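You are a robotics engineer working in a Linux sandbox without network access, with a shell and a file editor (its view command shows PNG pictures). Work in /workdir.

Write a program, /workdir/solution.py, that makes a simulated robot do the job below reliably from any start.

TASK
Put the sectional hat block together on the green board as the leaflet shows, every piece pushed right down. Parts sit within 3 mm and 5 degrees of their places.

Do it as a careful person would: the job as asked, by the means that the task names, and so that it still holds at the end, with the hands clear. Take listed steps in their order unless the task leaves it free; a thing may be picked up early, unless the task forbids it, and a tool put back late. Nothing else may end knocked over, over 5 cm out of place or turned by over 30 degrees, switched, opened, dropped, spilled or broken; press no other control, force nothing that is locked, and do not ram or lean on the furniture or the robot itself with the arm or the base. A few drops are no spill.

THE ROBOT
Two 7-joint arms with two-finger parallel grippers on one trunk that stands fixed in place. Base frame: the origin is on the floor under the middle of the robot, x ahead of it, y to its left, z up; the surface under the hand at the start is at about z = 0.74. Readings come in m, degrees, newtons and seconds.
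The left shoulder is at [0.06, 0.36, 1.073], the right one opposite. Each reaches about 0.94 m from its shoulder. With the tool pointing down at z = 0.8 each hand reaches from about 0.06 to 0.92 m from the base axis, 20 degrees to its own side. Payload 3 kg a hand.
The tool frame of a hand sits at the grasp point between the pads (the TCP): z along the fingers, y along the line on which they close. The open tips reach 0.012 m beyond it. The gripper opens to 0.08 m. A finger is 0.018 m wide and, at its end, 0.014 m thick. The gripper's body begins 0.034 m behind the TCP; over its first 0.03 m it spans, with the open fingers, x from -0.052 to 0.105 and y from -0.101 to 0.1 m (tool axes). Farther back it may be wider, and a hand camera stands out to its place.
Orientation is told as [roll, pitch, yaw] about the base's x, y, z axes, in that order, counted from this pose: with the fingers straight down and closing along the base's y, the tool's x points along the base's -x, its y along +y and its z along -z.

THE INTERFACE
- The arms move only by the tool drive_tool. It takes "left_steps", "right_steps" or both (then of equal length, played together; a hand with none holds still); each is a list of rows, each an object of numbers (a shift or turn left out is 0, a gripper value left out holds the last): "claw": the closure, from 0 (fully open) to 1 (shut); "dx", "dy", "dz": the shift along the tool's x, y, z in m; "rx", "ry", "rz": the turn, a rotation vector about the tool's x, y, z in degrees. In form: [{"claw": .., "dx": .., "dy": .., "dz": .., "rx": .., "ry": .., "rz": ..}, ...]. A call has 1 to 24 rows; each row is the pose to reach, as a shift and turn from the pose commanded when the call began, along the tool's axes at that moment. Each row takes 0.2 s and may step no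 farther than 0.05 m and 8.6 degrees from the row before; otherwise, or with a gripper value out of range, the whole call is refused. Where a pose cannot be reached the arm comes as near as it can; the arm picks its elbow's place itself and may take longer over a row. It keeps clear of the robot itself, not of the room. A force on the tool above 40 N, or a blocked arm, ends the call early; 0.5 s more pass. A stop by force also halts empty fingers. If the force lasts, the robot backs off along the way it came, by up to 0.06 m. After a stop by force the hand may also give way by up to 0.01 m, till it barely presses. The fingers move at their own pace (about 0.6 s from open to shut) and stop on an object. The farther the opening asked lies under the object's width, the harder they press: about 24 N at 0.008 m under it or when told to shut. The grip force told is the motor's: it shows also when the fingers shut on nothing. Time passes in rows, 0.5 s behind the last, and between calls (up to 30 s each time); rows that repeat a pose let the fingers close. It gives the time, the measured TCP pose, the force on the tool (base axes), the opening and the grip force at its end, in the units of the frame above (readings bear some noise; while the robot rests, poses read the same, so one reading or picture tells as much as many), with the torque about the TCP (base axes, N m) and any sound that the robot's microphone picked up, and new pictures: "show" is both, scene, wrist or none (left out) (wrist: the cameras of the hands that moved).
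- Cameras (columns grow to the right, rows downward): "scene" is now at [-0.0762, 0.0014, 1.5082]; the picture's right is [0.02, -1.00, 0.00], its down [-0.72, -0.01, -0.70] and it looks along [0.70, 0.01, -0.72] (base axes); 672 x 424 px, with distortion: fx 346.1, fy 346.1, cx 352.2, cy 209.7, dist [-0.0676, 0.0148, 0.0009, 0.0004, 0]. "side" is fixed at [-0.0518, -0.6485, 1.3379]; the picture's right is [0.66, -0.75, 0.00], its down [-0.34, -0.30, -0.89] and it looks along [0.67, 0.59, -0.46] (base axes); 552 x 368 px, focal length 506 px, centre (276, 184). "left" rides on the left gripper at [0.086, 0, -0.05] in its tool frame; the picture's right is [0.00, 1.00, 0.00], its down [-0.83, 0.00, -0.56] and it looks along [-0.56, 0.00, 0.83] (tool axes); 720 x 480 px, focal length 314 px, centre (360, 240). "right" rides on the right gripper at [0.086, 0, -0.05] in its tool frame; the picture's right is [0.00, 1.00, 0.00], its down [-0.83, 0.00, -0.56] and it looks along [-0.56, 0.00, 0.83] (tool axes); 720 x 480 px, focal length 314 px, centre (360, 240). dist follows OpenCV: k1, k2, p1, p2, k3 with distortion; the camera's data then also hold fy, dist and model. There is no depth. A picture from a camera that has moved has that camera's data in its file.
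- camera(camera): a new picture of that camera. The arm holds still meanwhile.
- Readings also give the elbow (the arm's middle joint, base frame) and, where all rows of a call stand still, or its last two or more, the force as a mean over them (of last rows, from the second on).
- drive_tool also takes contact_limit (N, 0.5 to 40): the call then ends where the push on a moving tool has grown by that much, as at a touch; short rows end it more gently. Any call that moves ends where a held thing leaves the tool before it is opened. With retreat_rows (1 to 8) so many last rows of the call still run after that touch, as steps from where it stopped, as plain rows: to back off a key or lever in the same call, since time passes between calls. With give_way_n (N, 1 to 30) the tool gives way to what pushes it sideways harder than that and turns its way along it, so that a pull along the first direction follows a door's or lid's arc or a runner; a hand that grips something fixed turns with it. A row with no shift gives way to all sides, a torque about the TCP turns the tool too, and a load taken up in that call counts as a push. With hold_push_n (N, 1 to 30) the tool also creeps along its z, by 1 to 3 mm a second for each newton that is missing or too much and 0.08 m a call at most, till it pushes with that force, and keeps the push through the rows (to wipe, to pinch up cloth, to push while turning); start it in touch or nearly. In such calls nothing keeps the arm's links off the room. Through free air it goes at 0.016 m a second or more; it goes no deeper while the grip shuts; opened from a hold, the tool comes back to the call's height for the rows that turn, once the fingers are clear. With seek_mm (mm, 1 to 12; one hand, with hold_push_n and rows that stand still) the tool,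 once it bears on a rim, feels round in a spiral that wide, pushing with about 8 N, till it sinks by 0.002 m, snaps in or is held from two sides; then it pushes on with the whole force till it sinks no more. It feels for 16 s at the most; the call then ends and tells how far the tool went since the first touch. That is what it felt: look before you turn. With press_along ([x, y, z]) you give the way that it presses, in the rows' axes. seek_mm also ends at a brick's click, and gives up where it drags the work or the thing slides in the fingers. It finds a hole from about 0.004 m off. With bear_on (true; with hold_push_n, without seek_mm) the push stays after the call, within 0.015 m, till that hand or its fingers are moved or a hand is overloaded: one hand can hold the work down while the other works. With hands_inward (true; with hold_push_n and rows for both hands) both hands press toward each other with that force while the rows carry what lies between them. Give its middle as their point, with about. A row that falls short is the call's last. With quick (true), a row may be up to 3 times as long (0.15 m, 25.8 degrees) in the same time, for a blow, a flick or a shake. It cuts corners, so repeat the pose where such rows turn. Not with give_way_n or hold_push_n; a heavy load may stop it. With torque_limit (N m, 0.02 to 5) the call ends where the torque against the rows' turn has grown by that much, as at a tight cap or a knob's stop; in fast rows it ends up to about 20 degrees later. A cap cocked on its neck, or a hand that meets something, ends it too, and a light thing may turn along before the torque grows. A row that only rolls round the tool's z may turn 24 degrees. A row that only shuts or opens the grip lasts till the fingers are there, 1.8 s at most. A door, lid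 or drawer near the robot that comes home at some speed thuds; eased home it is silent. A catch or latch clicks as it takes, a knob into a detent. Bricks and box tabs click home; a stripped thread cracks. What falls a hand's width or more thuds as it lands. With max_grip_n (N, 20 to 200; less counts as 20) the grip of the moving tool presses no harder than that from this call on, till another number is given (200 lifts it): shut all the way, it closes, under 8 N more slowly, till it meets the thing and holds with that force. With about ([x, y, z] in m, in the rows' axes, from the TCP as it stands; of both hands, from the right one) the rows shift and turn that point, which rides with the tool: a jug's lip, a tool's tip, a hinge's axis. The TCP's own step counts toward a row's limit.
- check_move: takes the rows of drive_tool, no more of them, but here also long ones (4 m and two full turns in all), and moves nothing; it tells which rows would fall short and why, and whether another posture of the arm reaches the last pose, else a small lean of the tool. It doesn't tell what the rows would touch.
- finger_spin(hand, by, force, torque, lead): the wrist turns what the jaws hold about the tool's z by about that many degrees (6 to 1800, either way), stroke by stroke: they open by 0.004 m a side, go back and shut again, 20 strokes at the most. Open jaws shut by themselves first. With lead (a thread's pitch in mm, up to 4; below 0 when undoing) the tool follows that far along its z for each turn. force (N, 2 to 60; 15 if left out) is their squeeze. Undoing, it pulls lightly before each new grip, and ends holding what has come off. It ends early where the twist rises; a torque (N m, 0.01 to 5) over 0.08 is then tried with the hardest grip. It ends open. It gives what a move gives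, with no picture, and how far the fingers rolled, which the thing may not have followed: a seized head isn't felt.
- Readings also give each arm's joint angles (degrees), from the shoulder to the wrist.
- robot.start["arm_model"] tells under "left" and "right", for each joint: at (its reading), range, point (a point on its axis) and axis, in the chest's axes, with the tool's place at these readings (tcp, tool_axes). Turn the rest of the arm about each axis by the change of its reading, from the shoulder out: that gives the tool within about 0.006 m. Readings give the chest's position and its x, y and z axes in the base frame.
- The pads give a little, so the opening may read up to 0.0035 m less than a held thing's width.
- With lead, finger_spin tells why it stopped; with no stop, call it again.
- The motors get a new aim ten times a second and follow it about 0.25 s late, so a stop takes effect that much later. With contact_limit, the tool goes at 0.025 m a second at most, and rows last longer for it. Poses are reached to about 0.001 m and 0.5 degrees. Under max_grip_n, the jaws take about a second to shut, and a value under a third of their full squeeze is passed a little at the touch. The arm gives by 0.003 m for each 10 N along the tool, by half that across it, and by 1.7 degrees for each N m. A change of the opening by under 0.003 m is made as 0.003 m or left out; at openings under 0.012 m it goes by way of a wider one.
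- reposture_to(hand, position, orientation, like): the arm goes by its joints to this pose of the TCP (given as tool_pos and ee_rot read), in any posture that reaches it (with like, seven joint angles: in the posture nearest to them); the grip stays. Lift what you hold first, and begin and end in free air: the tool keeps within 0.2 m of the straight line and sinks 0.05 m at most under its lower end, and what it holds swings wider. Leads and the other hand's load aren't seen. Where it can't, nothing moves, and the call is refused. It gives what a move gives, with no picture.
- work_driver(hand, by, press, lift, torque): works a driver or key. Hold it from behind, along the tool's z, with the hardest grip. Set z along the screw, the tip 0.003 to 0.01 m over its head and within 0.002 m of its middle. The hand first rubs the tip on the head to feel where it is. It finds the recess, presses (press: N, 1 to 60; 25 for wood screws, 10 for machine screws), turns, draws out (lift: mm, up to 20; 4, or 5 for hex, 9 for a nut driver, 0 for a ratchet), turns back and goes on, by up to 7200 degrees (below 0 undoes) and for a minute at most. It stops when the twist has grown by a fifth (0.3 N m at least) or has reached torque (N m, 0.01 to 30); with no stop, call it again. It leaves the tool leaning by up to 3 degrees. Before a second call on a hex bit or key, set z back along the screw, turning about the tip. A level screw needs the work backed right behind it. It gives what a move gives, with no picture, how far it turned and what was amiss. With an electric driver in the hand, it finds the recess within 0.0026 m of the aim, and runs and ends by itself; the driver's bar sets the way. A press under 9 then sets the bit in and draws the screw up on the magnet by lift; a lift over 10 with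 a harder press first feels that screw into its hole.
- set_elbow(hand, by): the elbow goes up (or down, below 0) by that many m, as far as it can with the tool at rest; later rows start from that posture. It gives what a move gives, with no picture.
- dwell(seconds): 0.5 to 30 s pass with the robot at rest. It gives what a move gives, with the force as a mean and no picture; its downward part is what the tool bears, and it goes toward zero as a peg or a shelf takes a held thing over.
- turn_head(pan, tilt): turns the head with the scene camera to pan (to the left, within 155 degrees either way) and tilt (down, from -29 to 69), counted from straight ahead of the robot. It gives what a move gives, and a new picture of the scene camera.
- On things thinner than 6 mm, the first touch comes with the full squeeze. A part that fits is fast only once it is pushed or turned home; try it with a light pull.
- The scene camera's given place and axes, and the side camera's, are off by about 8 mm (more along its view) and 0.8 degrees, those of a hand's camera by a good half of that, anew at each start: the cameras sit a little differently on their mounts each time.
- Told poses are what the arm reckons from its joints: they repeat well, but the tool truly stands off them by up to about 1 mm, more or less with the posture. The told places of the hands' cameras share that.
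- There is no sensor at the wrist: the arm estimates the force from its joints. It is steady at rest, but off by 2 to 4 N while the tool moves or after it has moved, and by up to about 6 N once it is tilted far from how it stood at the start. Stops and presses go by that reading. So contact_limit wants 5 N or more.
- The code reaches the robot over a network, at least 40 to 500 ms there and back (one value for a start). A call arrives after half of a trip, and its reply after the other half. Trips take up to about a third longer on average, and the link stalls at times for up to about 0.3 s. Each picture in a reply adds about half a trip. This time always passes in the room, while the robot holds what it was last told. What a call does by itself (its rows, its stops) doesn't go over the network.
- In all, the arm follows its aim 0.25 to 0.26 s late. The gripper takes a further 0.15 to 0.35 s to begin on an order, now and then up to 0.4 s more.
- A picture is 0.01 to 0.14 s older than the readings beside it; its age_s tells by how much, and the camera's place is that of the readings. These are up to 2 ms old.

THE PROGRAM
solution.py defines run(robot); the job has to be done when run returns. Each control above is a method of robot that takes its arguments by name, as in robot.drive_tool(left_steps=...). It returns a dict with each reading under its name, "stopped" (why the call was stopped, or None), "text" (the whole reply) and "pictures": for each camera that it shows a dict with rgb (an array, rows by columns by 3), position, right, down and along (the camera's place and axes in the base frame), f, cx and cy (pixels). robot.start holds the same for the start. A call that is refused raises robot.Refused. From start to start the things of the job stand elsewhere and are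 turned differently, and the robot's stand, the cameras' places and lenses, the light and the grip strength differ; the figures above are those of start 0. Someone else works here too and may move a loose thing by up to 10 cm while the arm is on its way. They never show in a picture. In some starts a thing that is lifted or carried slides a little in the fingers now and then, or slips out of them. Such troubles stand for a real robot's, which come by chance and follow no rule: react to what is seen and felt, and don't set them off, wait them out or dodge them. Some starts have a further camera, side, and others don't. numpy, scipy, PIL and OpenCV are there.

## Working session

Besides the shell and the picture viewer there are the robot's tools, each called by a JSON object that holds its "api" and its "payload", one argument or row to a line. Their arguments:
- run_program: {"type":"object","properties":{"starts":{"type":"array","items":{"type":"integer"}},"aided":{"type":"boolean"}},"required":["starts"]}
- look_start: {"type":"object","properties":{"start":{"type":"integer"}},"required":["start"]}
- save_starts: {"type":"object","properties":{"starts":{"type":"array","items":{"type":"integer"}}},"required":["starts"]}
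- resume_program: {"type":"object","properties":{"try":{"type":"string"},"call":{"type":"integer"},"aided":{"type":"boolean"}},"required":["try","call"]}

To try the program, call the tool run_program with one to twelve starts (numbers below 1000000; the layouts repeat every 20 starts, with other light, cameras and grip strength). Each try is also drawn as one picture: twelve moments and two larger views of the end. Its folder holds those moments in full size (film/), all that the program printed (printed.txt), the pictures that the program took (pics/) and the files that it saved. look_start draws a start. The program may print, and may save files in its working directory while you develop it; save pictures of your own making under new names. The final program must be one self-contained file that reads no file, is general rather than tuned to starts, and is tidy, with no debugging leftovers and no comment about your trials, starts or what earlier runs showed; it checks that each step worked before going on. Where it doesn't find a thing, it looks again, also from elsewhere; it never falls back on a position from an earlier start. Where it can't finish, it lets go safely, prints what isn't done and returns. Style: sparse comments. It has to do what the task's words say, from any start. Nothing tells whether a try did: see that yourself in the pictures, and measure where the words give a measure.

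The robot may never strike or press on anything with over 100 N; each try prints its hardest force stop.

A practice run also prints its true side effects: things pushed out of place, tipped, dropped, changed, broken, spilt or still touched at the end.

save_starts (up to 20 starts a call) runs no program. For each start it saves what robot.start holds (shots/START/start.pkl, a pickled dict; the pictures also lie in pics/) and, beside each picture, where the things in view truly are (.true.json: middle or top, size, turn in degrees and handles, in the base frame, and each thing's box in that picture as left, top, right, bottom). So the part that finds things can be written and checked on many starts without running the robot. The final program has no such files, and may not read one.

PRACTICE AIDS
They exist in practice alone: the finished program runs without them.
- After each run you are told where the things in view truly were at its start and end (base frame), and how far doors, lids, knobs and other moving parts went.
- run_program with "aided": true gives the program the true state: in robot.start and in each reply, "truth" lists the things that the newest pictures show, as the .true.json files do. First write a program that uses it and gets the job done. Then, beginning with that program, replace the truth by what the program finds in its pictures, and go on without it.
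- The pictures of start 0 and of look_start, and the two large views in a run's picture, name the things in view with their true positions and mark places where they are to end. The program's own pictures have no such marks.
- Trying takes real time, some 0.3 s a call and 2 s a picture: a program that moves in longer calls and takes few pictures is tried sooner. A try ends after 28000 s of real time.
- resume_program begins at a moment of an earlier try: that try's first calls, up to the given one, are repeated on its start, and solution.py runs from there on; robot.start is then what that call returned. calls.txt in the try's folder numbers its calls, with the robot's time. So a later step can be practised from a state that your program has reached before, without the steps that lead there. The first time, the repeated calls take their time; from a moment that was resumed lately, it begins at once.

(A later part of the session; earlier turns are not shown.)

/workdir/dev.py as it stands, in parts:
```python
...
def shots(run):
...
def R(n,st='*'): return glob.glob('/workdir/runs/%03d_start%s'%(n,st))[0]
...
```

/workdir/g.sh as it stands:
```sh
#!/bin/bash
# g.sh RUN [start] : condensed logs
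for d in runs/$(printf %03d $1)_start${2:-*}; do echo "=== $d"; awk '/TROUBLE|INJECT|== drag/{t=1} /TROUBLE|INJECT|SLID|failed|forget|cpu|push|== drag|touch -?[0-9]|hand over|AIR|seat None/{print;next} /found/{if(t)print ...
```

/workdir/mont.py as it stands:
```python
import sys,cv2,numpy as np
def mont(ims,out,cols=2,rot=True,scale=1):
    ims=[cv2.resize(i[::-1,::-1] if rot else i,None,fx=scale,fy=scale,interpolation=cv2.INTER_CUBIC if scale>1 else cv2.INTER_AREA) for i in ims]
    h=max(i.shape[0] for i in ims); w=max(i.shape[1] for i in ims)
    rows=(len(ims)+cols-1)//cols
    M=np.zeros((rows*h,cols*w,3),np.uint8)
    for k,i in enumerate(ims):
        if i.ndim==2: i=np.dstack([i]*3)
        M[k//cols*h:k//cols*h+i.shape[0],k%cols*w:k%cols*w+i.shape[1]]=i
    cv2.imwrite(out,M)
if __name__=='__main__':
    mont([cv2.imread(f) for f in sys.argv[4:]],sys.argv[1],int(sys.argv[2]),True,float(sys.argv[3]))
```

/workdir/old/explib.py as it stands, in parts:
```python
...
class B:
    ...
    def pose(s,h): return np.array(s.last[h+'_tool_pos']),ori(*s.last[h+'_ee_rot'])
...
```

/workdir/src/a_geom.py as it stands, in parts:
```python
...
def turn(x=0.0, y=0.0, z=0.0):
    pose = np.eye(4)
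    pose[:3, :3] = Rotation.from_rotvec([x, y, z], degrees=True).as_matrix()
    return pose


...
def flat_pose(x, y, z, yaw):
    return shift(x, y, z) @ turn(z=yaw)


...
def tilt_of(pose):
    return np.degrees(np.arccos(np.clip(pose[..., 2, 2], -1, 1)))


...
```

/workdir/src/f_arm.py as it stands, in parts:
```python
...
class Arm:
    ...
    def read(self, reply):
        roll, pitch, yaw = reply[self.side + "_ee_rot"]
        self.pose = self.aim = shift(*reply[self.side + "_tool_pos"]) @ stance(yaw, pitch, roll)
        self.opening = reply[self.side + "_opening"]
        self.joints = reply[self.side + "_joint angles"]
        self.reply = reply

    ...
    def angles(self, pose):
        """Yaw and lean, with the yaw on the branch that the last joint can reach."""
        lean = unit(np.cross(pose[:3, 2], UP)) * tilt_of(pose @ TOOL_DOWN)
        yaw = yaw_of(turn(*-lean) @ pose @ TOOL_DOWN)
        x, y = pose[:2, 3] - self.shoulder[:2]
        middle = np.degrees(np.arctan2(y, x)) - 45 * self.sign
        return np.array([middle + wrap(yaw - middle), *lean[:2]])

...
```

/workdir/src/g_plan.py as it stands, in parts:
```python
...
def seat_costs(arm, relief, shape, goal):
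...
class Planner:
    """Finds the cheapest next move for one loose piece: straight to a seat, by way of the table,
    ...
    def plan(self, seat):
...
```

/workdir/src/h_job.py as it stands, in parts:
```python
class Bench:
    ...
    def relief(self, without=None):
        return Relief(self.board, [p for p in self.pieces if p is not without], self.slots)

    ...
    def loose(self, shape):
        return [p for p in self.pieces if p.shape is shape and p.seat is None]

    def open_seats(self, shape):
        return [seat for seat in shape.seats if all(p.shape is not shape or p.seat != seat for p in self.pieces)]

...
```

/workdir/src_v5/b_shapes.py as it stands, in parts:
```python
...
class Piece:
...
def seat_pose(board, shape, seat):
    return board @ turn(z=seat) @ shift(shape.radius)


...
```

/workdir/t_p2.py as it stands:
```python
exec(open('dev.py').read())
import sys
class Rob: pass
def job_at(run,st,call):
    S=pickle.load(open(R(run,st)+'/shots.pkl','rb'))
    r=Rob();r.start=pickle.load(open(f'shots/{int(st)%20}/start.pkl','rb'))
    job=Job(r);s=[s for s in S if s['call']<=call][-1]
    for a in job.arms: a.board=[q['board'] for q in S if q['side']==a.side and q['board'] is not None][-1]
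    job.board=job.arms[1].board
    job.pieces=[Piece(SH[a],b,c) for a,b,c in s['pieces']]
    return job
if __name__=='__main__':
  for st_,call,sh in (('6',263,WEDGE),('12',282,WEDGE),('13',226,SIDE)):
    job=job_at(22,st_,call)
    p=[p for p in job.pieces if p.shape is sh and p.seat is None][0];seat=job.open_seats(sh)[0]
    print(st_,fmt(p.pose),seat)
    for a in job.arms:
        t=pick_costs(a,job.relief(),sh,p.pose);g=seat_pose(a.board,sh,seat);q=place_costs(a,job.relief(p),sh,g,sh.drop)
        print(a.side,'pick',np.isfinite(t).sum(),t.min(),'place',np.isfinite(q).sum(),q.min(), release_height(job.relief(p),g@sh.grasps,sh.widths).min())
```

```bash
cd /workdir && cat dev.py dbg.py aid.py inject.py; W=200 ./g.sh 32 110; W=200 ./g.sh 32 114
```

```text
import glob,pickle,time,json
exec(''.join(open(f).read() for f in sorted(glob.glob('/workdir/src/*.py'))))
exec(open('/workdir/dbg.py').read())
from mont import mont
def load_view(run,s):
    base=s['file'][:-4]
    j=json.load(open(base+'.json'));j['rgb']=cv2.imread(base+'.png')[...,::-1]
    v=View(j,s['mount'],s.get('balance',1.0));v.tool=s['tool'];v.truth=s['truth'];v.meta=s
    for c in finger_corners(s['opening']): v.solids.append((hull_planes(c+0.0015*np.sign(c-c.mean(0))),v.tool))
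    v.fingers=finger_mask(v,s['opening'])
    return v
def finger_mask(v,o):
    M=np.zeros(v.rgb.shape[:2],np.uint8)
    for c in finger_corners(o):
        cv2.fillConvexPoly(M,cv2.convexHull(v.project(apply(v.tool,c+.003*np.sign(c-c.mean(0)))).round().astype(np.int32)),1)
    return M
def shots(run):
    S=pickle.load(open(run+'/shots.pkl','rb'))
    F=[f for f in glob.glob(run+'/pics/*.png') if f.endswith(('left.png','right.png')) and '/000_' not in f]
    F.sort(key=lambda f:int(f.split('/')[-1].split('_')[0]))
    for s,f in zip(S,F[len(F)-len(S):] if len(F)>len(S) else F): s['file']=f
    S=[s for s in S if 'file' in s]
    if 'balance' not in S[0]:
        for side in ('left','right'):
            b=[q['board'] for q in S if q['side']==side and q['board'] is not None]
            if not b: continue
            bal=table_tint([load_view(0,s) for s in S if s['side']==side and s['tag']=='find_board'],b[0])
            for s in S:
                if s['side']==side: s['balance']=bal
    return S
def R(n,st='*'): return glob.glob('/workdir/runs/%03d_start%s'%(n,st))[0]
def log(*a): print(*a)
def draw(view,items,scale=2,gamma=0.8):
    im=(255*np.clip(view.rgb[...,::-1]/255,0,1)**gamma).astype(np.uint8)
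    im=cv2.resize(im,None,fx=scale,fy=scale,interpolation=cv2.INTER_CUBIC)
    for shape,pose in items:
        if shape is None: P=apply(pose,LINE_POINTS)
        elif isinstance(shape,np.ndarray): P=apply(pose,shape)
        else: P=apply(pose,shape.points[vis(shape,apply(inverse(pose),view.pose[:3,3]))])
        for u in (view.project(P)+.5)*scale-.5:
            cv2.circle(im,tuple(np.round(u*16).astype(int)),12,(255,255,0),-1,cv2.LINE_AA,4)
    return im
def all_truth(S):
    T={}
    for s in S:
        for t in s['truth'] or []:
            if t['name'] in SH and not any(t['name']==u['name'] and np.linalg.norm(np.subtract(t['centre'],u['centre']))<.01 for u in T.values()): T[len(T)]=t
    return [Piece(SH[t['name']],truth_pose(t)) for t in T.values()]
def label_image(v,pieces):
    L=np.full(v.rgb.shape[:2],255,np.uint8)
    for k in np.argsort([-np.linalg.norm(p.pose[:3,3]-v.pose[:3,3]) for p in pieces]):
        p=pieces[k]
        if ((p.pose[:3,3]-v.pose[:3,3])@v.pose[:3,2])<.05: continue
        for part in (brim_parts(p.shape.rings.shape[1]//2) if len(p.shape.solids)>1 else [slice(None)]):
            px=v.project(apply(p.pose,p.shape.rings[:,part].reshape(-1,3)))
            cv2.fillConvexPoly(L,cv2.convexHull(px.round().astype(np.int32)),int(k))
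    for c in finger_corners(v.meta['opening']):
        px=v.project(apply(v.tool,c+.003*np.sign(c-c.mean(0))));cv2.fillConvexPoly(L,cv2.convexHull(px.round().astype(np.int32)),254)
    return L

def vis(shape,eye):
    r=shape.visible(eye);return r[0] if isinstance(r,tuple) else r


import pickle, time, traceback
OFF={'long brim piece':90,'short brim piece':0,'crown end piece':0,'crown side piece':90,'crown wedge':90,'sizing slip':0}
SH={s.name:s for s in LEAFLET_ORDER}
def truth_pose(t): return flat_pose(t['centre'][0],t['centre'][1],t['foot_top_z'][0],t['yaw']+OFF[t['name']])
def fmt(p):
    u=untwist(inverse(flat_pose(*p[:3,3],yaw_of(p)))@p)
    return '(%.1f %.1f %.1f) yaw %.1f tilt %.1f %.1f'%(*(p[:3,3]*1000),yaw_of(p),u[3],u[4])
def mm(u): return np.round(np.array(u)*[1e3,1e3,1e3,1,1,1],1).tolist()
SHOTS=[];CALLS=[0];JL=open('joints.txt','w')
LOG=open('log.txt','w')
def log(*a): print('[%d]'%CALLS[0],*a,file=LOG,flush=True)
class Proxy:
    def __init__(s,robot): s.r=robot;s.start=robot.start;s.Refused=robot.Refused;s.last=None
    def __getattr__(s,name):
        def f(**kw):
            CALLS[0]+=1;s.last=getattr(s.r,name)(**kw)
            for side in ('left','right'):
                if side+'_steps' in kw or kw.get('hand')==side:
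                    JL.write('%d %s %s %s %s %s el %s\n'%(CALLS[0],name[:5],side[0],[round(x*1e3) for x in s.last[side+'_tool_pos']],[round(x) for x in s.last[side+'_ee_rot']],[round(x) for x in s.last[side+'_joint angles']],[round(x*1e3) for x in s.last[side+'_elbow']]));JL.flush()
                    for l in s.last['text'].split('\n'):
                        if l.startswith(side+' hand'): log('   short:',l[:200])
            if s.last['stopped']: log('   stop:',s.last['stopped'][:150])
            snd=[l for l in s.last['text'].split('\n') if not l.startswith(('left','right','chest','head','time','stop','taken'))]
            if snd: log('   text:',str(snd)[:300])
            return s.last
        return f
def st(arm):
    r=arm.reply
    return 'F %s open %.1f t %.0f'%(r[arm.side+'_force'],arm.opening*1000,r['time_s'])
_look=Arm.look
def look(arm):
    import sys
    v=_look(arm);v.truth=arm.robot.last.get('truth');f=sys._getframe(1)
    tag=f.f_code.co_name
    if tag=='look_around': tag=f.f_back.f_code.co_name
    SHOTS.append(dict(call=CALLS[0],tag=tag,side=arm.side,mount=arm.mount,balance=arm.balance,tool=v.tool,opening=arm.opening,truth=v.truth,board=arm.board,
       load=arm.load and (arm.load.piece.shape.name,arm.load.held),pieces=[(p.shape.name,p.pose,p.seat) for p in JOB[0].pieces]))
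    return v
Arm.look=look
JOB=[]
def describe(self,plan):
    G=plan.piece.shape.grasps[plan.grasp];e=plan.ending
    log('==',plan.piece.shape.name,'seat',e.seat,plan.arm.side,'cost %.1f'%plan.cost,'G',(G[:3,3]*1e3).round().astype(int).tolist(),'ax',np.abs(G[:3,1]).argmax(),'tool',plan.arm.angles(plan.piece.pose@G).round().astype(int).tolist(),'skew',plan.skew,'AIR '+fmt(plan.air) if plan.air is not None else '','from',fmt(plan.piece.pose))
Job.describe=describe
_go=Arm.go
def go(arm,goal,*a,**k):
    try: _go(arm,goal,*a,**k)
    except Trouble:
        log('   go failed: at',(arm.pose[:3,3]*1e3).round().tolist(),arm.angles(arm.pose).round().tolist(),'goal',(goal[:3,3]*1e3).round().tolist(),arm.angles(goal).round().tolist(),'strain',arm.strain(arm.pose).round(1),arm.strain(goal).round(1),arm.reply[arm.side+'_joint angles']);raise
Arm.go=go
def near_truth(views,shape,pose,d=.03):
    T=[t for v in views for t in (v.truth or []) if t['name']==shape.name]
    T=[t for t in T if np.linalg.norm(np.array(t['centre'])-apply(pose,[0,0,shape.height/2]))<d]
    return min(T,key=lambda t:np.linalg.norm(np.array(t['centre'])-apply(pose,[0,0,shape.height/2]))) if T else None
def terr(t,shape,pose):
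    if t is None: return 'none'
    return 'd %s yaw %.1f tilt %s/%.1f'%(((apply(pose,[0,0,shape.height/2])-t['centre'])*1e3).round(1).tolist(),wrap(yaw_of(pose)-t['yaw']-OFF[shape.name],180 if shape is WEDGE else 360),t['tilt'],tilt_of(pose))
def found(self,piece,support,views): log('  found',piece.shape.name,fmt(piece.pose),round(support,2),terr(near_truth(views,piece.shape,piece.pose),piece.shape,piece.pose))
def check_held(self,arm,view):
    p=view.tool@arm.load.held;sh=arm.load.piece.shape
    if view.truth: log('    truth',terr(near_truth([view],sh,p),sh,p))
def check_seated(self,piece,views):
    if views and views[0].truth: log('    seated truth',terr(near_truth(views,piece.shape,piece.pose),piece.shape,piece.pose))
Bench.found,Job.check_held,Job.check_seated=found,check_held,check_seated
_run=run
_init=Job.__init__
def init(self,robot): _init(self,robot);JOB.append(self)
Job.__init__=init
def run(robot):
    t=time.process_time()
    try: _run(Proxy(robot))
    finally:
        pickle.dump(SHOTS,open('shots.pkl','wb'));log('cpu',time.process_time()-t,'seated',len(JOB[0].seated()))
RNG=[None];DONE=Counter()
_travel=Arm.travel
def travel(arm,relief,goal,opening=None):
    if arm.load:
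        sh=arm.load.piece.shape
        if RNG[0] is None: RNG[0]=np.random.default_rng(int(abs(JOB[0].board[0,3])*1e7)+SEED)
        if DONE[sh]<1 and RNG[0].random()<CHANCE[sh.name]:
            DONE[sh]+=1
            stops=arm.route(relief,goal,None);arm.rise(stops[0,2]-arm.pose[2,3])
            poses=np.array(poses_along([arm.coordinates(arm.aim),*stops[1:],arm.coordinates(goal)],.02))
            h=np.clip((poses@arm.load.held)[:,2,3]-TABLE_Z-.014,.0005,1);k=max(RNG[0].choice(len(h),p=h/h.sum())-2,1)
            arm.drive(poses[:max(k-3,1)]);load,arm.load=arm.load,None
            back=inverse(arm.aim);idx=list(range(max(k-3,1),k+4))
            rows=[dict(zip(("dx","dy","dz","rx","ry","rz"),untwist(back@poses[min(i,len(poses)-1)]).tolist()),claw=1.0 if i<k else 1-(load.width+.008)/.08) for i in idx]
            arm.read(arm.robot.drive_tool(**{arm.side+'_steps':rows}));log('INJECT',sh.name,fmt(poses[min(k+2,len(poses)-1)]@load.held))
            arm.rise(.04);arm.grip(0);arm.grip(0);arm.load=load;arm.check_load();return
    return _travel(arm,relief,goal,opening)
Arm.travel=travel
SEED=1
CHANCE={'long brim piece':.4,'short brim piece':.4,'crown end piece':.5,'crown side piece':.5,'crown wedge':.7,'sizing slip':.5}
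=== runs/032_start110
[277] == wedge seat None right cost 9.4 G [0, 0, 57] ax 0 tool [-93, 0, 0] skew 0  from (716.8 -595.6 739.9) yaw -2.7 tilt 0.0 -0.0
[342]   held [0.1, 0.1, -0.2, 0.3, -0.1, -0.1] 0.61 [0.3, 0.2, -0.6, 0.4, -0.4, -0.1] 0.7 SLID
[385] TROUBLE the sizing slip did not go down 
[404]   found sizing slip (424.6 -288.9 742.6) yaw 29.8 tilt 0.0 90.0 0.74 none
[404] == drag sizing slip left [-0.05   0.087  0.   ] 0.0 from (424.6 -288.9 742.6) yaw 29.8 tilt 0.0 90.0
[409]   touch -5.3 F [-0.4, -0.3, -0.5] open 0.0 t 862
[440]   found sizing slip (406.3 -350.5 742.1) yaw 48.8 tilt 0.1 90.0 0.75 none
[440] == drag sizing slip right [0.  0.1 0. ] 0.0 from (406.3 -350.5 742.1) yaw 48.8 tilt 0.1 90.0
[444]   touch 1.0 F [0.3, -0.6, 2.8] open 0.0 t 975
[457]   found sizing slip (406.2 -345.6 742.3) yaw 48.4 tilt 0.0 90.0 0.66 none
[457] == drag sizing slip right [-0.016  0.058  0.   ] 0.0 from (406.2 -345.6 742.3) yaw 48.4 tilt 0.0 90.0
[460]   touch 0.8 F [0.8, -1.1, 1.4] open 0.1 t 1037
[474]   found sizing slip (401.7 -318.9 742.3) yaw 48.8 tilt 0.0 90.0 0.78 none
[474] == drag sizing slip left [0.   0.06 0.  ] 0.0 from (401.7 -318.9 742.3) yaw 48.8 tilt 0.0 90.0
[479]   touch 0.9 F [1.0, 0.5, 0.0] open 0.0 t 1099
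[494]   found sizing slip (403.9 -260.2 742.4) yaw 50.6 tilt -0.0 90.0 0.8 none
[494] == drag sizing slip left [-0.015  0.026  0.   ] 0.0 from (403.9 -260.2 742.4) yaw 50.6 tilt -0.0 90.0
[500]   touch 0.9 F [0.8, 1.0, 0.5] open 0.0 t 1165
[517]   found sizing slip (389.2 -235.5 742.4) yaw 50.6 tilt 0.0 90.0 0.78 none
[517] == drag sizing slip left [0.008 0.029 0.   ] 0.0 from (389.2 -235.5 742.4) yaw 50.6 tilt 0.0 90.0
[522]   touch 0.6 F [1.9, 0.6, 0.3] open 0.0 t 1231
[538]   found sizing slip (396.9 -207.5 742.4) yaw 49.5 tilt -0.0 90.0 0.78 none
[538] == drag sizing slip left [-0.03  0.    0.  ] 0.0 from (396.9 -207.5 742.4) yaw 49.5 tilt -0.0 90.0
[543]   touch 0.8 F [0.9, -0.2, 1.3] open 0.0 t 1299
[559]   found sizing slip (368.9 -208.2 742.5) yaw 51.2 tilt 0.0 90.0 0.81 none
[559] == drag sizing slip left [0.029 0.008 0.   ] 0.0 from (368.9 -208.2 742.5) yaw 51.2 tilt 0.0 90.0
[565]   touch 0.7 F [-0.2, -0.9, -0.3] open 0.0 t 1370
[582]   found sizing slip (398.8 -202.4 742.4) yaw 53.9 tilt -0.0 90.0 0.78 none
[582] == drag sizing slip left [-0.058  0.016  0.   ] 0.0 from (398.8 -202.4 742.4) yaw 53.9 tilt -0.0 90.0
[588]   touch 0.7 F [-0.5, 0.4, -1.3] open 0.0 t 1441
[606]   found sizing slip (341.7 -187.6 742.5) yaw 53.9 tilt 0.0 90.0 0.8 none
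[606] == drag sizing slip left [ 0.052 -0.03   0.   ] 0.0 from (341.7 -187.6 742.5) yaw 53.9 tilt 0.0 90.0
[612]   touch 0.7 F [0.9, -0.1, -0.6] open 0.0 t 1510
[629]   found sizing slip (370.8 -204.8 742.5) yaw 53.9 tilt -0.0 90.0 0.78 none
[629] == drag sizing slip left [ 0.026 -0.015  0.   ] 0.0 from (370.8 -204.8 742.5) yaw 53.9 tilt -0.0 90.0
[635]   touch 0.5 F [0.1, -0.6, 0.5] open 0.0 t 1574
[652]   found sizing slip (385.5 -213.9 742.5) yaw 53.9 tilt -0.0 90.0 0.79 none
[652] == drag sizing slip left [-0.021 -0.021  0.   ] 0.0 from (385.5 -213.9 742.5) yaw 53.9 tilt -0.0 90.0
[657]   touch 0.6 F [1.2, 0.0, 0.7] open 0.0 t 1635
[674]   found sizing slip (360.7 -233.6 742.4) yaw 48.7 tilt 0.0 90.0 0.8 none
[674] TROUBLE no hand can get at the sizing slip 
[684]   found sizing slip (360.6 -233.7 742.5) yaw 48.7 tilt -0.0 90.0 0.81 none
[684] TROUBLE no hand can get at the sizing slip 
[701]   found sizing slip (360.5 -233.5 742.5) yaw 48.6 tilt -0.0 90.0 0.82 none
[701] TROUBLE no hand can get at the sizing slip 
[711]   found sizing slip (360.6 -233.5 742.5) yaw 48.7 tilt -0.0 90.0 0.83 none
[711] TROUBLE no hand can get at the sizing slip 
[721]   found sizing slip (360.6 -233.5 742.5) yaw 48.6 tilt -0.0 90.0 0.81 none
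[721] TROUBLE no hand can get at the sizing slip 
[732]   found sizing slip (360.6 -233.6 742.5) yaw 48.7 tilt -0.0 90.0 0.82 none
[732] TROUBLE no hand can get at the sizing slip 
[749]   found sizing slip (360.7 -233.7 742.5) yaw 48.6 tilt -0.0 90.0 0.82 none
[749] TROUBLE no hand can get at the sizing slip 
[759]   found sizing slip (360.6 -233.8 742.5) yaw 48.7 tilt -0.0 90.0 0.81 none
[759] TROUBLE no hand can get at the sizing slip 
[769]   found sizing slip (360.5 -233.5 742.5) yaw 48.7 tilt -0.0 90.0 0.82 none
[769] TROUBLE no hand can get at the sizing slip 
[779]   found sizing slip (360.4 -233.5 742.6) yaw 48.7 tilt 0.0 90.0 0.8 none
[779] TROUBLE no hand can get at the sizing slip 
[796]   found sizing slip (360.6 -233.5 742.5) yaw 48.7 tilt -0.0 90.0 0.81 none
[796] TROUBLE no hand can get at the sizing slip 
[806]   found sizing slip (360.8 -233.7 742.5) yaw 48.7 tilt -0.0 90.0 0.81 none
[806] TROUBLE no hand can get at the sizing slip 
[807] cpu 417.26636649 seated 9
=== runs/032_start114
[354] TROUBLE a sizing slip is not in its place 
[388]   found sizing slip (567.1 -52.5 743.0) yaw 89.9 tilt 0.0 90.0 0.93 none
[388] == drag sizing slip left [-0.026  0.097  0.   ] 0.0 from (567.1 -52.5 743.0) yaw 89.9 tilt 0.0 90.0
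[392]   touch 0.2 F [-1.7, 0.9, 0.5] open 0.0 t 703
[472]   found sizing slip (593.9 -54.7 758.1) yaw 90.0 tilt -0.2 -0.2 0.61 none
[485] cpu 144.366940178 seated 11
```

```bash
cd /workdir && cat > t50.py <<'E'
exec(open('t_p2.py').read().split("if __name__")[0])
job=job_at(32,'110',520)
for p in job.pieces: print(p.shape.name,fmt(p.pose),p.seat)
print(fmt(job.board))
for p in job.loose(SLIP):
    pl=Planner(job.arms,job.board,job.relief(p),p)
    print(fmt(p.pose))
    for a in job.arms:
        t=pl.taking[a];print(a.side,np.isfinite(t).sum(1),t.min(1).round(1))
        k=np.argsort(t[0])[:8]
        for i in k:
            G=SLIP.grasps[i];print('  ',t[0][i].round(1),(G[:3,3]*1e3).round(),np.abs(G[:3,1]).argmax(),a.angles(p.pose@G).round(),SLIP.widths[i].round(4))
    for seat in job.open_seats(SLIP):
        for a in job.arms:
            c=seat_costs(a,job.relief(p),SLIP,seat_pose(a.board,SLIP,seat));print(seat,a.side,np.isfinite(c).sum(),c.min())
        t0=time.time();q=pl.plan(seat);print(q.cost,time.time()-t0)
E
python t50.py
```

```text
long brim piece (728.4 -129.4 758.0) yaw 0.1 tilt 0.0 0.0 0
long brim piece (555.8 -130.7 757.9) yaw -179.8 tilt 0.0 0.0 180
short brim piece (641.5 -32.6 757.9) yaw 90.2 tilt 0.0 0.0 90
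short brim piece (642.4 -227.3 758.0) yaw -89.9 tilt 0.0 0.0 -90
crown end piece (642.2 -70.5 758.0) yaw 90.1 tilt 0.0 0.0 90
crown end piece (642.4 -188.5 758.0) yaw -89.9 tilt 0.0 0.0 -90
crown side piece (596.1 -129.6 758.0) yaw -179.9 tilt 0.0 0.0 180
crown side piece (688.6 -129.5 758.0) yaw 0.1 tilt 0.0 0.0 0
sizing slip (516.0 -558.5 745.0) yaw -67.9 tilt 0.0 -0.0 None
crown wedge (642.3 -129.5 758.0) yaw 0.1 tilt 0.0 0.0 0
(642.3 -129.5 758.0) yaw 0.1 tilt 0.0 0.0
(516.0 -558.5 745.0) yaw -67.9 tilt 0.0 -0.0
left [0 0 0 0 0 0 0 0 0] [inf inf inf inf inf inf inf inf inf]
   inf [  0. -55.   8.] 0 [ 22. -63. 156.] 0.006
   inf [  0. -55.   8.] 0 [ 22. -65. 161.] 0.006
   inf [  0. -55.   8.] 0 [-114.  129.  125.] 0.006
   inf [ -0. -55.   8.] 0 [  22.   66. -161.] 0.006
   inf [  0. -55.   8.] 0 [  22.   63. -156.] 0.006
   inf [ -0. -55.   8.] 0 [  22.   61. -150.] 0.006
   inf [ -0. -55.   8.] 0 [  22.   59. -144.] 0.006
   inf [ -0. -55.   8.] 0 [  22.   57. -139.] 0.006
right [209 198 234 211 206 213 202 263 280] [ 0.   9.   9.   6.2  6.2 12.6 12.6 16.8 16.8]
   0.0 [ 0.  0. 64.] 0 [22. -0. -0.] 0.006
   0.0 [  0. -15.  64.] 0 [22. -0. -0.] 0.006
   0.0 [ 0. 15. 64.] 0 [22. -0. -0.] 0.006
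   0.1 [ 0. -0. 64.] 0 [22. -2.  6.] 0.006
   0.1 [-0.  0. 64.] 0 [22.  2. -6.] 0.006
   0.1 [  0. -15.  64.] 0 [22. -2.  6.] 0.006
   0.1 [ 0. 15. 64.] 0 [22. -2.  6.] 0.006
   0.1 [ -0. -15.  64.] 0 [22.  2. -6.] 0.006
90 left 7 6.2567675552410105
90 right 73 2.989515260030492
3.7380103283083366 0.025065898895263672
-90 left 51 3.085337364515415
-90 right 73 2.989515260030492
3.579028828529288 0.025142192840576172
```

```bash
cd /workdir && cat > t50.py <<'E'
exec(open('t_p2.py').read().split("if __name__")[0])
job=job_at(32,'110',545)
S=pickle.load(open(R(32,'110')+'/shots.pkl','rb'))
for s in S:
    L=[(b) for a,b,c in s['pieces'] if a==SLIP.name and c is None and tilt_of(b)>50]
    if L: print(s['call'],fmt(L[0]))
P=flat_pose(.3969,-.2075,.7424,49.5)@turn(y=90)
p=Piece(SLIP,P);job.pieces.append(p)
pl=Planner(job.arms,job.board,job.relief(p),p)
print(fmt(p.pose))
for a in job.arms:
    t=pl.taking[a];print(a.side,np.isfinite(t).sum(1),t.min(1).round(1))
    k=np.argsort(t[0])[:8]
    for i in k:
        G=SLIP.grasps[i];print('  ',t[0][i].round(1),(G[:3,3]*1e3).round(),np.abs(G[:3,1]).argmax(),a.angles(p.pose@G).round(),SLIP.widths[i].round(4))
for seat in job.open_seats(SLIP):
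    for a in job.arms:
        c=seat_costs(a,job.relief(p),SLIP,seat_pose(a.board,SLIP,seat));print(seat,a.side,np.isfinite(c).sum(),c.min())
    t0=time.time();q=pl.plan(seat);print(q.cost,time.time()-t0)
E
python t50.py; sed -n '/\[3[5-9][0-9]\]/p' runs/032_start110/log.txt | cut -c1-200
```

```text
686 (360.6 -233.7 742.5) yaw 48.7 tilt -0.0 90.0
688 (360.6 -233.7 742.5) yaw 48.7 tilt -0.0 90.0
690 (360.6 -233.7 742.5) yaw 48.7 tilt -0.0 90.0
734 (360.6 -233.6 742.5) yaw 48.7 tilt -0.0 90.0
736 (360.6 -233.6 742.5) yaw 48.7 tilt -0.0 90.0
738 (360.6 -233.6 742.5) yaw 48.7 tilt -0.0 90.0
781 (360.4 -233.5 742.6) yaw 48.7 tilt 0.0 90.0
783 (360.4 -233.5 742.6) yaw 48.7 tilt 0.0 90.0
785 (360.4 -233.5 742.6) yaw 48.7 tilt 0.0 90.0
(396.9 -207.5 742.4) yaw 49.5 tilt 0.0 90.0
left [0 0 0 0 0 0 0 0 0] [inf inf inf inf inf inf inf inf inf]
   inf [  0. -55.   8.] 0 [-52.  55. -71.] 0.006
   inf [  0. -55.   8.] 0 [-46.  62. -65.] 0.006
   inf [  0. -55.   8.] 0 [-40.  68. -58.] 0.006
   inf [ -0. -55.   8.] 0 [-34.  74. -51.] 0.006
   inf [  0. -55.   8.] 0 [-28.  79. -43.] 0.006
   inf [ -0. -55.   8.] 0 [-22.  83. -34.] 0.006
   inf [ -0. -55.   8.] 0 [-16.  86. -26.] 0.006
   inf [ -0. -55.   8.] 0 [-10.  88. -16.] 0.006
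right [0 0 0 0 0 0 0 0 0] [inf inf inf inf inf inf inf inf inf]
   inf [  0. -55.   8.] 0 [-52.  55. -71.] 0.006
   inf [  0. -55.   8.] 0 [-46.  62. -65.] 0.006
   inf [  0. -55.   8.] 0 [-40.  68. -58.] 0.006
   inf [ -0. -55.   8.] 0 [-34.  74. -51.] 0.006
   inf [  0. -55.   8.] 0 [-28.  79. -43.] 0.006
   inf [ -0. -55.   8.] 0 [-22.  83. -34.] 0.006
   inf [ -0. -55.   8.] 0 [-16.  86. -26.] 0.006
   inf [ -0. -55.   8.] 0 [-10.  88. -16.] 0.006
90 left 7 6.2567675552410105
90 right 73 2.989515260030492
inf 0.05329489707946777
-90 left 51 3.085337364515415
-90 right 73 2.989515260030492
inf 0.052730560302734375
[350]   held [0.1, 0.1, -0.2, 0.0, -0.6, -0.1] 0.69 [0.3, 0.1, -0.9, 0.2, -1.0, -0.1] 0.76 
[350]   board [0.2, 0.4, 0.0, 0.0, 0.0, -0.0] 0.48
[355]   held [0.0, -0.0, 0.2, -0.3, 0.2, -0.1] 0.74 [0.0, -0.0, 0.2, -0.3, 0.2, -0.1] 0.74 
[355]   board [0.4, 0.4, -0.0, 0.0, 0.0, -0.0] 0.47
[358]    stop: stopped in row 14 (right hand): the force on the tool changed by as much as was asked; the commanded pose now lies on the row's line, as far along as 
[358]   down early 12.4 [2.1, -1.0, 75.3, -0.1, -3.9, -0.1] F [-0.7, -0.6, 3.5] open 5.0 t 717
[363]   held [-0.1, 0.0, -0.3, 0.5, -0.7, 0.1] 0.71 [0.0, 0.0, -0.6, 0.6, -0.9, 0.1] 0.72 
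[363]   board [0.4, 0.3, -0.0, 0.0, 0.0, 0.0] 0.45
[368]   held [-0.2, -0.0, 0.3, -0.2, 0.5, -0.0] 0.63 [-0.2, -0.0, 0.3, -0.2, 0.5, -0.0] 0.63 
[368]   board [0.2, 0.4, -0.0, 0.0, 0.0, -0.0] 0.46
[371]    stop: stopped in row 13 (right hand): the force on the tool changed by as much as was asked; the commanded pose now lies on the row's line, as far along as 
[371]   down early 12.5 [0.1, -1.2, 74.2, -0.3, -6.8, -0.1] F [0.4, -0.8, 0.3] open 5.0 t 748
[376]   held [0.0, 0.0, -0.3, 0.1, -0.6, 0.0] 0.64 [0.3, 0.0, -0.8, 0.2, -1.1, 0.0] 0.68 
[376]   board [0.3, 0.2, 0.0, -0.0, 0.0, 0.0] 0.43
[381]   held [0.1, -0.1, 0.5, -0.5, 0.6, 0.0] 0.68 [0.1, -0.1, 0.5, -0.5, 0.6, 0.0] 0.68 
[381]   board [0.0, 0.5, -0.0, 0.0, 0.0, -0.0] 0.47
[384]    stop: stopped in row 12 (right hand): the force on the tool changed by as much as was asked; the commanded pose now lies on the row's line, as far along as 
[384]   down early 12.3 [0.3, -1.1, 74.0, -0.2, -11.6, 0.1] F [-0.7, -1.2, 0.5] open 5.0 t 779
[385] TROUBLE the sizing slip did not go down 
[389]   held [-0.3, -0.0, 0.3, 0.5, -0.6, -0.0] 0.89 [-0.3, -0.0, 0.3, 0.5, -0.6, -0.0] 0.89 
```

```bash
cd /workdir && sed -i 's/P=flat_pose(.3969,-.2075,.7424,49.5)/P=flat_pose(.3969,-.2075,.743,49.5)/' t50.py && python t50.py | tail -26; grep -h "found sizing slip.*tilt.* 90\.0\|found sizing slip.*-90\.0" runs/0[23]*/log.txt | cut -c1-100 | awk '{print $7}' | sort | uniq -c; grep -h "== sizing.*AIR" runs/0[23]*/log.txt | cut -c1-220
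```

```text
785 (360.4 -233.5 742.6) yaw 48.7 tilt 0.0 90.0
(396.9 -207.5 743.0) yaw 49.5 tilt 0.0 90.0
left [14  0  0  0  0  0  0  0  0] [8.3 inf inf inf inf inf inf inf inf]
   8.3 [-10.  -0.  37.] 2 [-220.    0.   -0.] 0.075
   8.3 [-10.  -0.  37.] 2 [-40.   0.  -0.] 0.075
   11.1 [-10. -30.  37.] 2 [-40.   0.  -0.] 0.075
   11.1 [-10.  30.  37.] 2 [-220.    0.   -0.] 0.075
   11.1 [-10.  30.  37.] 2 [-40.   0.  -0.] 0.075
   11.1 [-10. -30.  37.] 2 [-220.    0.   -0.] 0.075
   13.2 [-10. -40.  37.] 2 [-40.   0.  -0.] 0.075
   13.2 [-10.  40.  37.] 2 [-40.   0.  -0.] 0.075
right [14  0  0  0  0  0  0  0  0] [8.3 inf inf inf inf inf inf inf inf]
   8.3 [-10.  -0.  37.] 2 [140.   0.  -0.] 0.075
   8.3 [-10.  -0.  37.] 2 [-40.   0.  -0.] 0.075
   11.1 [-10. -30.  37.] 2 [140.   0.  -0.] 0.075
   11.1 [-10. -30.  37.] 2 [-40.   0.  -0.] 0.075
   11.1 [-10.  30.  37.] 2 [140.   0.  -0.] 0.075
   11.1 [-10.  30.  37.] 2 [-40.   0.  -0.] 0.075
   13.2 [-10. -40.  37.] 2 [-40.   0.  -0.] 0.075
   13.2 [-10. -40.  37.] 2 [140.   0.  -0.] 0.075
90 left 7 6.2567675552410105
90 right 73 2.989515260030492
45.54284472298833 0.2187821865081787
-90 left 51 3.085337364515415
-90 right 73 2.989515260030492
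45.54284472298833 0.26980018615722656
      1 742.1)
      2 742.3)
      5 742.4)
     14 742.5)
      4 742.6)
      1 742.7)
      1 742.9)
      9 743.0)
      1 743.1)
      1 743.2)
[510] == sizing slip seat 90 left cost 38.7 G [-10, 0, 37] ax 2 tool [16, -6, 0] skew 0 AIR (398.1 43.8 830.0) yaw -110.3 tilt -9.3 43.4 from (511.7 -58.6 770.3) yaw 82.2 tilt -36.7 81.8
[583] == sizing slip seat -90 right cost 51.9 G [-10, -30, 37] ax 2 tool [90, 0, 0] skew 0 AIR (414.1 -36.3 826.5) yaw 87.5 tilt 4.7 45.1 from (491.4 -105.8 742.9) yaw -0.1 tilt -0.0 90.0
[414] == sizing slip seat -90 right cost 56.7 G [-10, 48, 37] ax 2 tool [19, 0, 0] skew 0 AIR (442.3 -35.1 827.7) yaw 92.5 tilt -4.7 45.1 from (625.2 -359.7 743.0) yaw -71.4 tilt 0.0 90.0
[449] == sizing slip seat -90 right cost 45.9 G [-10, 0, 37] ax 2 tool [99, 0, 0] skew 0 AIR (395.1 -34.4 823.1) yaw 80.0 tilt -9.4 45.3 from (469.7 -290.5 743.0) yaw 9.1 tilt -0.0 90.0
[474] == sizing slip seat 90 right cost 45.7 G [-10, 0, 37] ax 2 tool [-59, 0, 0] skew 0 AIR (435.1 -39.7 823.1) yaw 85.0 tilt 9.4 45.3 from (449.6 -199.4 743.2) yaw 31.3 tilt -0.0 90.0
[517] == sizing slip seat 90 right cost 45.5 G [-10, 0, 37] ax 2 tool [0, 0, 0] skew 0 AIR (435.1 -39.7 823.1) yaw 85.0 tilt 9.4 45.3 from (471.9 -118.2 743.0) yaw 89.9 tilt -0.0 90.0
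[547] == sizing slip seat 90 right cost 45.5 G [-10, 0, 37] ax 2 tool [0, 0, 0] skew 0 AIR (435.1 -39.7 823.1) yaw 85.0 tilt 9.4 45.3 from (471.4 -118.5 743.0) yaw 89.9 tilt -0.0 90.0
[590] == sizing slip seat 90 right cost 45.5 G [-10, 0, 37] ax 2 tool [0, 0, 0] skew 0 AIR (435.1 -39.7 823.1) yaw 85.0 tilt 9.4 45.3 from (472.7 -118.0 743.1) yaw 90.4 tilt -0.0 90.0
[633] == sizing slip seat 90 right cost 45.5 G [-10, 0, 37] ax 2 tool [0, 0, 0] skew 0 AIR (435.1 -39.7 823.1) yaw 85.0 tilt 9.4 45.3 from (471.8 -118.4 743.0) yaw 89.5 tilt -0.0 90.0
[682] == sizing slip seat 90 right cost 45.5 G [-10, 0, 37] ax 2 tool [0, 0, 0] skew 0 AIR (435.1 -39.7 823.1) yaw 85.0 tilt 9.4 45.3 from (471.9 -118.0 743.0) yaw 90.3 tilt -0.0 90.0
[474] == sizing slip seat 90 right cost 45.7 G [-10, 0, 37] ax 2 tool [-59, 0, 0] skew 0 AIR (435.1 -39.7 823.1) yaw 85.0 tilt 9.4 45.3 from (449.6 -199.4 743.2) yaw 31.3 tilt -0.0 90.0
[474] == sizing slip seat 90 right cost 45.7 G [-10, 0, 37] ax 2 tool [-59, 0, 0] skew 0 AIR (435.1 -39.7 823.1) yaw 85.0 tilt 9.4 45.3 from (449.6 -199.4 743.2) yaw 31.3 tilt -0.0 90.0
[674] == sizing slip seat 90 right cost 45.9 G [10, 0, 37] ax 2 tool [76, 0, 0] skew 0 AIR (395.1 -34.4 823.1) yaw -100.0 tilt 9.4 -45.3 from (454.7 72.5 743.0) yaw 166.5 tilt 0.0 -90.0
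[378] == sizing slip seat -90 left cost 39.5 G [10, 0, 37] ax 2 tool [0, 0, -23] skew 0 AIR (398.1 43.8 830.0) yaw 69.7 tilt 9.3 -43.4 from (574.9 -88.6 789.1) yaw -131.4 tilt 59.7 -67.8
[437] == sizing slip seat 90 left cost 45.5 G [10, 0, 37] ax 2 tool [-94, 0, 0] skew 0 AIR (435.1 39.7 823.1) yaw 95.0 tilt 9.4 -45.3 from (504.4 -22.4 743.0) yaw -4.5 tilt 0.0 -90.0
```

```bash
cd /workdir && sed -n '/\[3[2-9][0-9]\]\|\[4[0-9][0-9]\]/p' runs/032_start114/log.txt | cut -c1-200 | tail -62; grep -l "from (471.9 -118.2" runs/*/log.txt
```

```text
[323]   shut [-0.0, 0.3, -0.3, 0.1, 0.3, 0.1] 0.54 0.005
[326]    short: right hand out of reach, approached as far as the arm can: row 1
[331]   held [0.3, 0.1, -0.5, 0.2, 0.1, 0.2] 0.62 [1.0, 0.3, -2.0, 0.4, -0.4, 0.2] 0.7 
[331]   board [-0.4, 0.0, -0.1, -0.0, -0.0, 0.1] 0.48
[335]   down early 12.6 [-0.2, -0.1, 12.1, 0.1, 0.1, -0.0] F [-0.5, -2.3, -1.1] open 5.0 t 573
[340]    short: right hand out of reach, approached as far as the arm can: row 1
[342]   press 0.2 F [1.7, -2.3, 2.2] open 0.0 t 582
[345]   inspect [-0.1, -1.2, 0.0, 0.0, 0.0, -0.9] 0.32
[347]    short: right hand out of reach, approached as far as the arm can: row 1
[349]    short: right hand out of reach, approached as far as the arm can: row 1
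[354]   verify long brim piece 0 [0.3, 0.4, -1.2, 0.0, -0.0, 0.1] 0.87
[354]   verify long brim piece 180 [0.0, 0.2, -1.4, 0.2, 0.1, 0.1] 0.89
[354]   verify short brim piece -90 [-0.2, 0.0, -0.6, 0.3, -0.1, 0.3] 0.77
[354]   verify short brim piece 90 [0.1, -0.1, -1.3, -0.3, -0.1, -0.1] 0.74
[354]   verify crown end piece 90 [1.0, 0.2, 0.8, -0.2, -0.6, -0.1] 0.62
[354]   verify crown end piece -90 [0.5, 0.4, 1.1, 0.1, -0.3, 0.1] 0.53
[354]   verify crown side piece 180 [0.4, 1.5, 0.2, 0.7, -0.1, 0.3] 0.57
[354]   verify crown side piece 0 [-0.4, -0.9, 0.3, -0.3, 0.0, -0.1] 0.61
[354]   verify sizing slip 90 [0.7, 0.3, 4.7, 0.3, -0.7, 0.1] 0.45
[354]   verify sizing slip -90 [1.1, -1.4, 0.8, 0.2, -0.4, 0.0] 0.61
[354]   verify crown wedge 0 [0.2, -2.3, 0.7, -0.5, -0.5, 0.1] 0.76
[354] TROUBLE a sizing slip is not in its place 
[365]   hint sizing slip (593.9 -51.8 759.2) yaw 90.0 tilt 0.1 -2.5 0.6
[378]   hint sizing slip (592.0 -54.4 761.8) yaw 90.3 tilt 1.6 0.0 0.39
[388]   found sizing slip (567.1 -52.5 743.0) yaw 89.9 tilt 0.0 90.0 0.93 none
[388] == drag sizing slip left [-0.026  0.097  0.   ] 0.0 from (567.1 -52.5 743.0) yaw 89.9 tilt 0.0 90.0
[392]    stop: stopped in row 11 (left hand): the force on the tool changed by as much as was asked; the commanded pose now lies on the row's line, as far along as t
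[392]   touch 0.2 F [-1.7, 0.9, 0.5] open 0.0 t 703
[393]    stop: stopped in row 5 (left hand): the force on the tool passed its limit at 40 N (the readings are from after the stop); the commanded pose is now the mea
[393]   dragged [2.7, 9.5, -1.1, 0.1, -0.0, -0.2] F [-3.8, -0.6, 0.0] open 5.4 t 705
[400]    short: left hand out of reach, approached as far as the arm can: row 1
[405]   hint sizing slip (594.9 -52.2 758.7) yaw 90.4 tilt -0.3 -0.9 0.36
[412]    short: right hand out of reach, approached as far as the arm can: row 1
[415]    short: right hand out of reach, approached as far as the arm can: row 1
[418]    short: right hand out of reach, approached as far as the arm can: row 1
[422]   hint sizing slip (592.2 -54.7 761.7) yaw 90.4 tilt 1.6 0.1 0.37
[424]    short: right hand out of reach, approached as far as the arm can: row 1
[428]    short: left hand out of reach, approached as far as the arm can: row 1
[431]    short: left hand out of reach, approached as far as the arm can: row 1
[438]    short: left hand out of reach, approached as far as the arm can: row 1
[458]   hint sizing slip (549.7 -58.2 743.0) yaw -90.2 tilt -0.0 90.0 0.56
[468]    short: right hand out of reach, approached as far as the arm can: row 1
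[472]   found sizing slip (593.9 -54.7 758.1) yaw 90.0 tilt -0.2 -0.2 0.61 none
[475]   press 0.5 F [-0.6, -3.2, 6.3] open 0.0 t 928
[478]   inspect [-0.7, -1.2, 0.0, 0.0, -0.0, 0.7] 0.57
[484]   verify long brim piece 0 [0.3, 0.1, -1.1, -0.1, 0.1, -0.0] 0.84
[484]   verify long brim piece 180 [-0.1, 0.4, -1.3, -0.0, 0.1, 0.0] 0.84
[484]   verify short brim piece -90 [-0.2, -0.1, -0.1, -0.4, 0.0, -0.3] 0.75
[484]   verify short brim piece 90 [-0.7, 0.1, -0.6, 0.2, 0.0, 0.3] 0.71
[484]   verify crown end piece 90 [0.3, 0.1, 1.2, -0.1, -0.4, 0.0] 0.61
[484]   verify crown end piece -90 [0.5, 0.4, 1.2, 0.1, -0.2, 0.1] 0.5
[484]   verify crown side piece 180 [0.1, 1.3, 0.4, 0.4, 0.1, 0.3] 0.54
[484]   verify crown side piece 0 [-0.4, -1.1, 0.4, -0.3, 0.1, -0.2] 0.57
[484]   verify sizing slip -90 [1.1, -1.5, 1.3, 0.2, -0.4, 0.0] 0.59
[484]   verify crown wedge 0 [-0.0, -2.3, 1.2, -0.4, -0.3, -0.0] 0.71
[484]   verify sizing slip 90 [0.1, -1.5, 1.4, 0.1, 0.1, -0.0] 0.52
[485] cpu 144.366940178 seated 11
runs/028_start59/log.txt
```

```bash
cd /workdir && grep -h "verify" runs/03[0-2]*/log.txt | awk '{n=$3" "$4; s=$NF; if(s<0.42) print}' | cut -c1-120 | sort -k3,4 | head -60; grep -h "verify" runs/03[0-2]*/log.txt | wc -l
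```

```text
[742]   verify crown side piece 0 [-0.1, -0.9, 0.2, -0.6, 0.2, -0.5] 0.41
137
```

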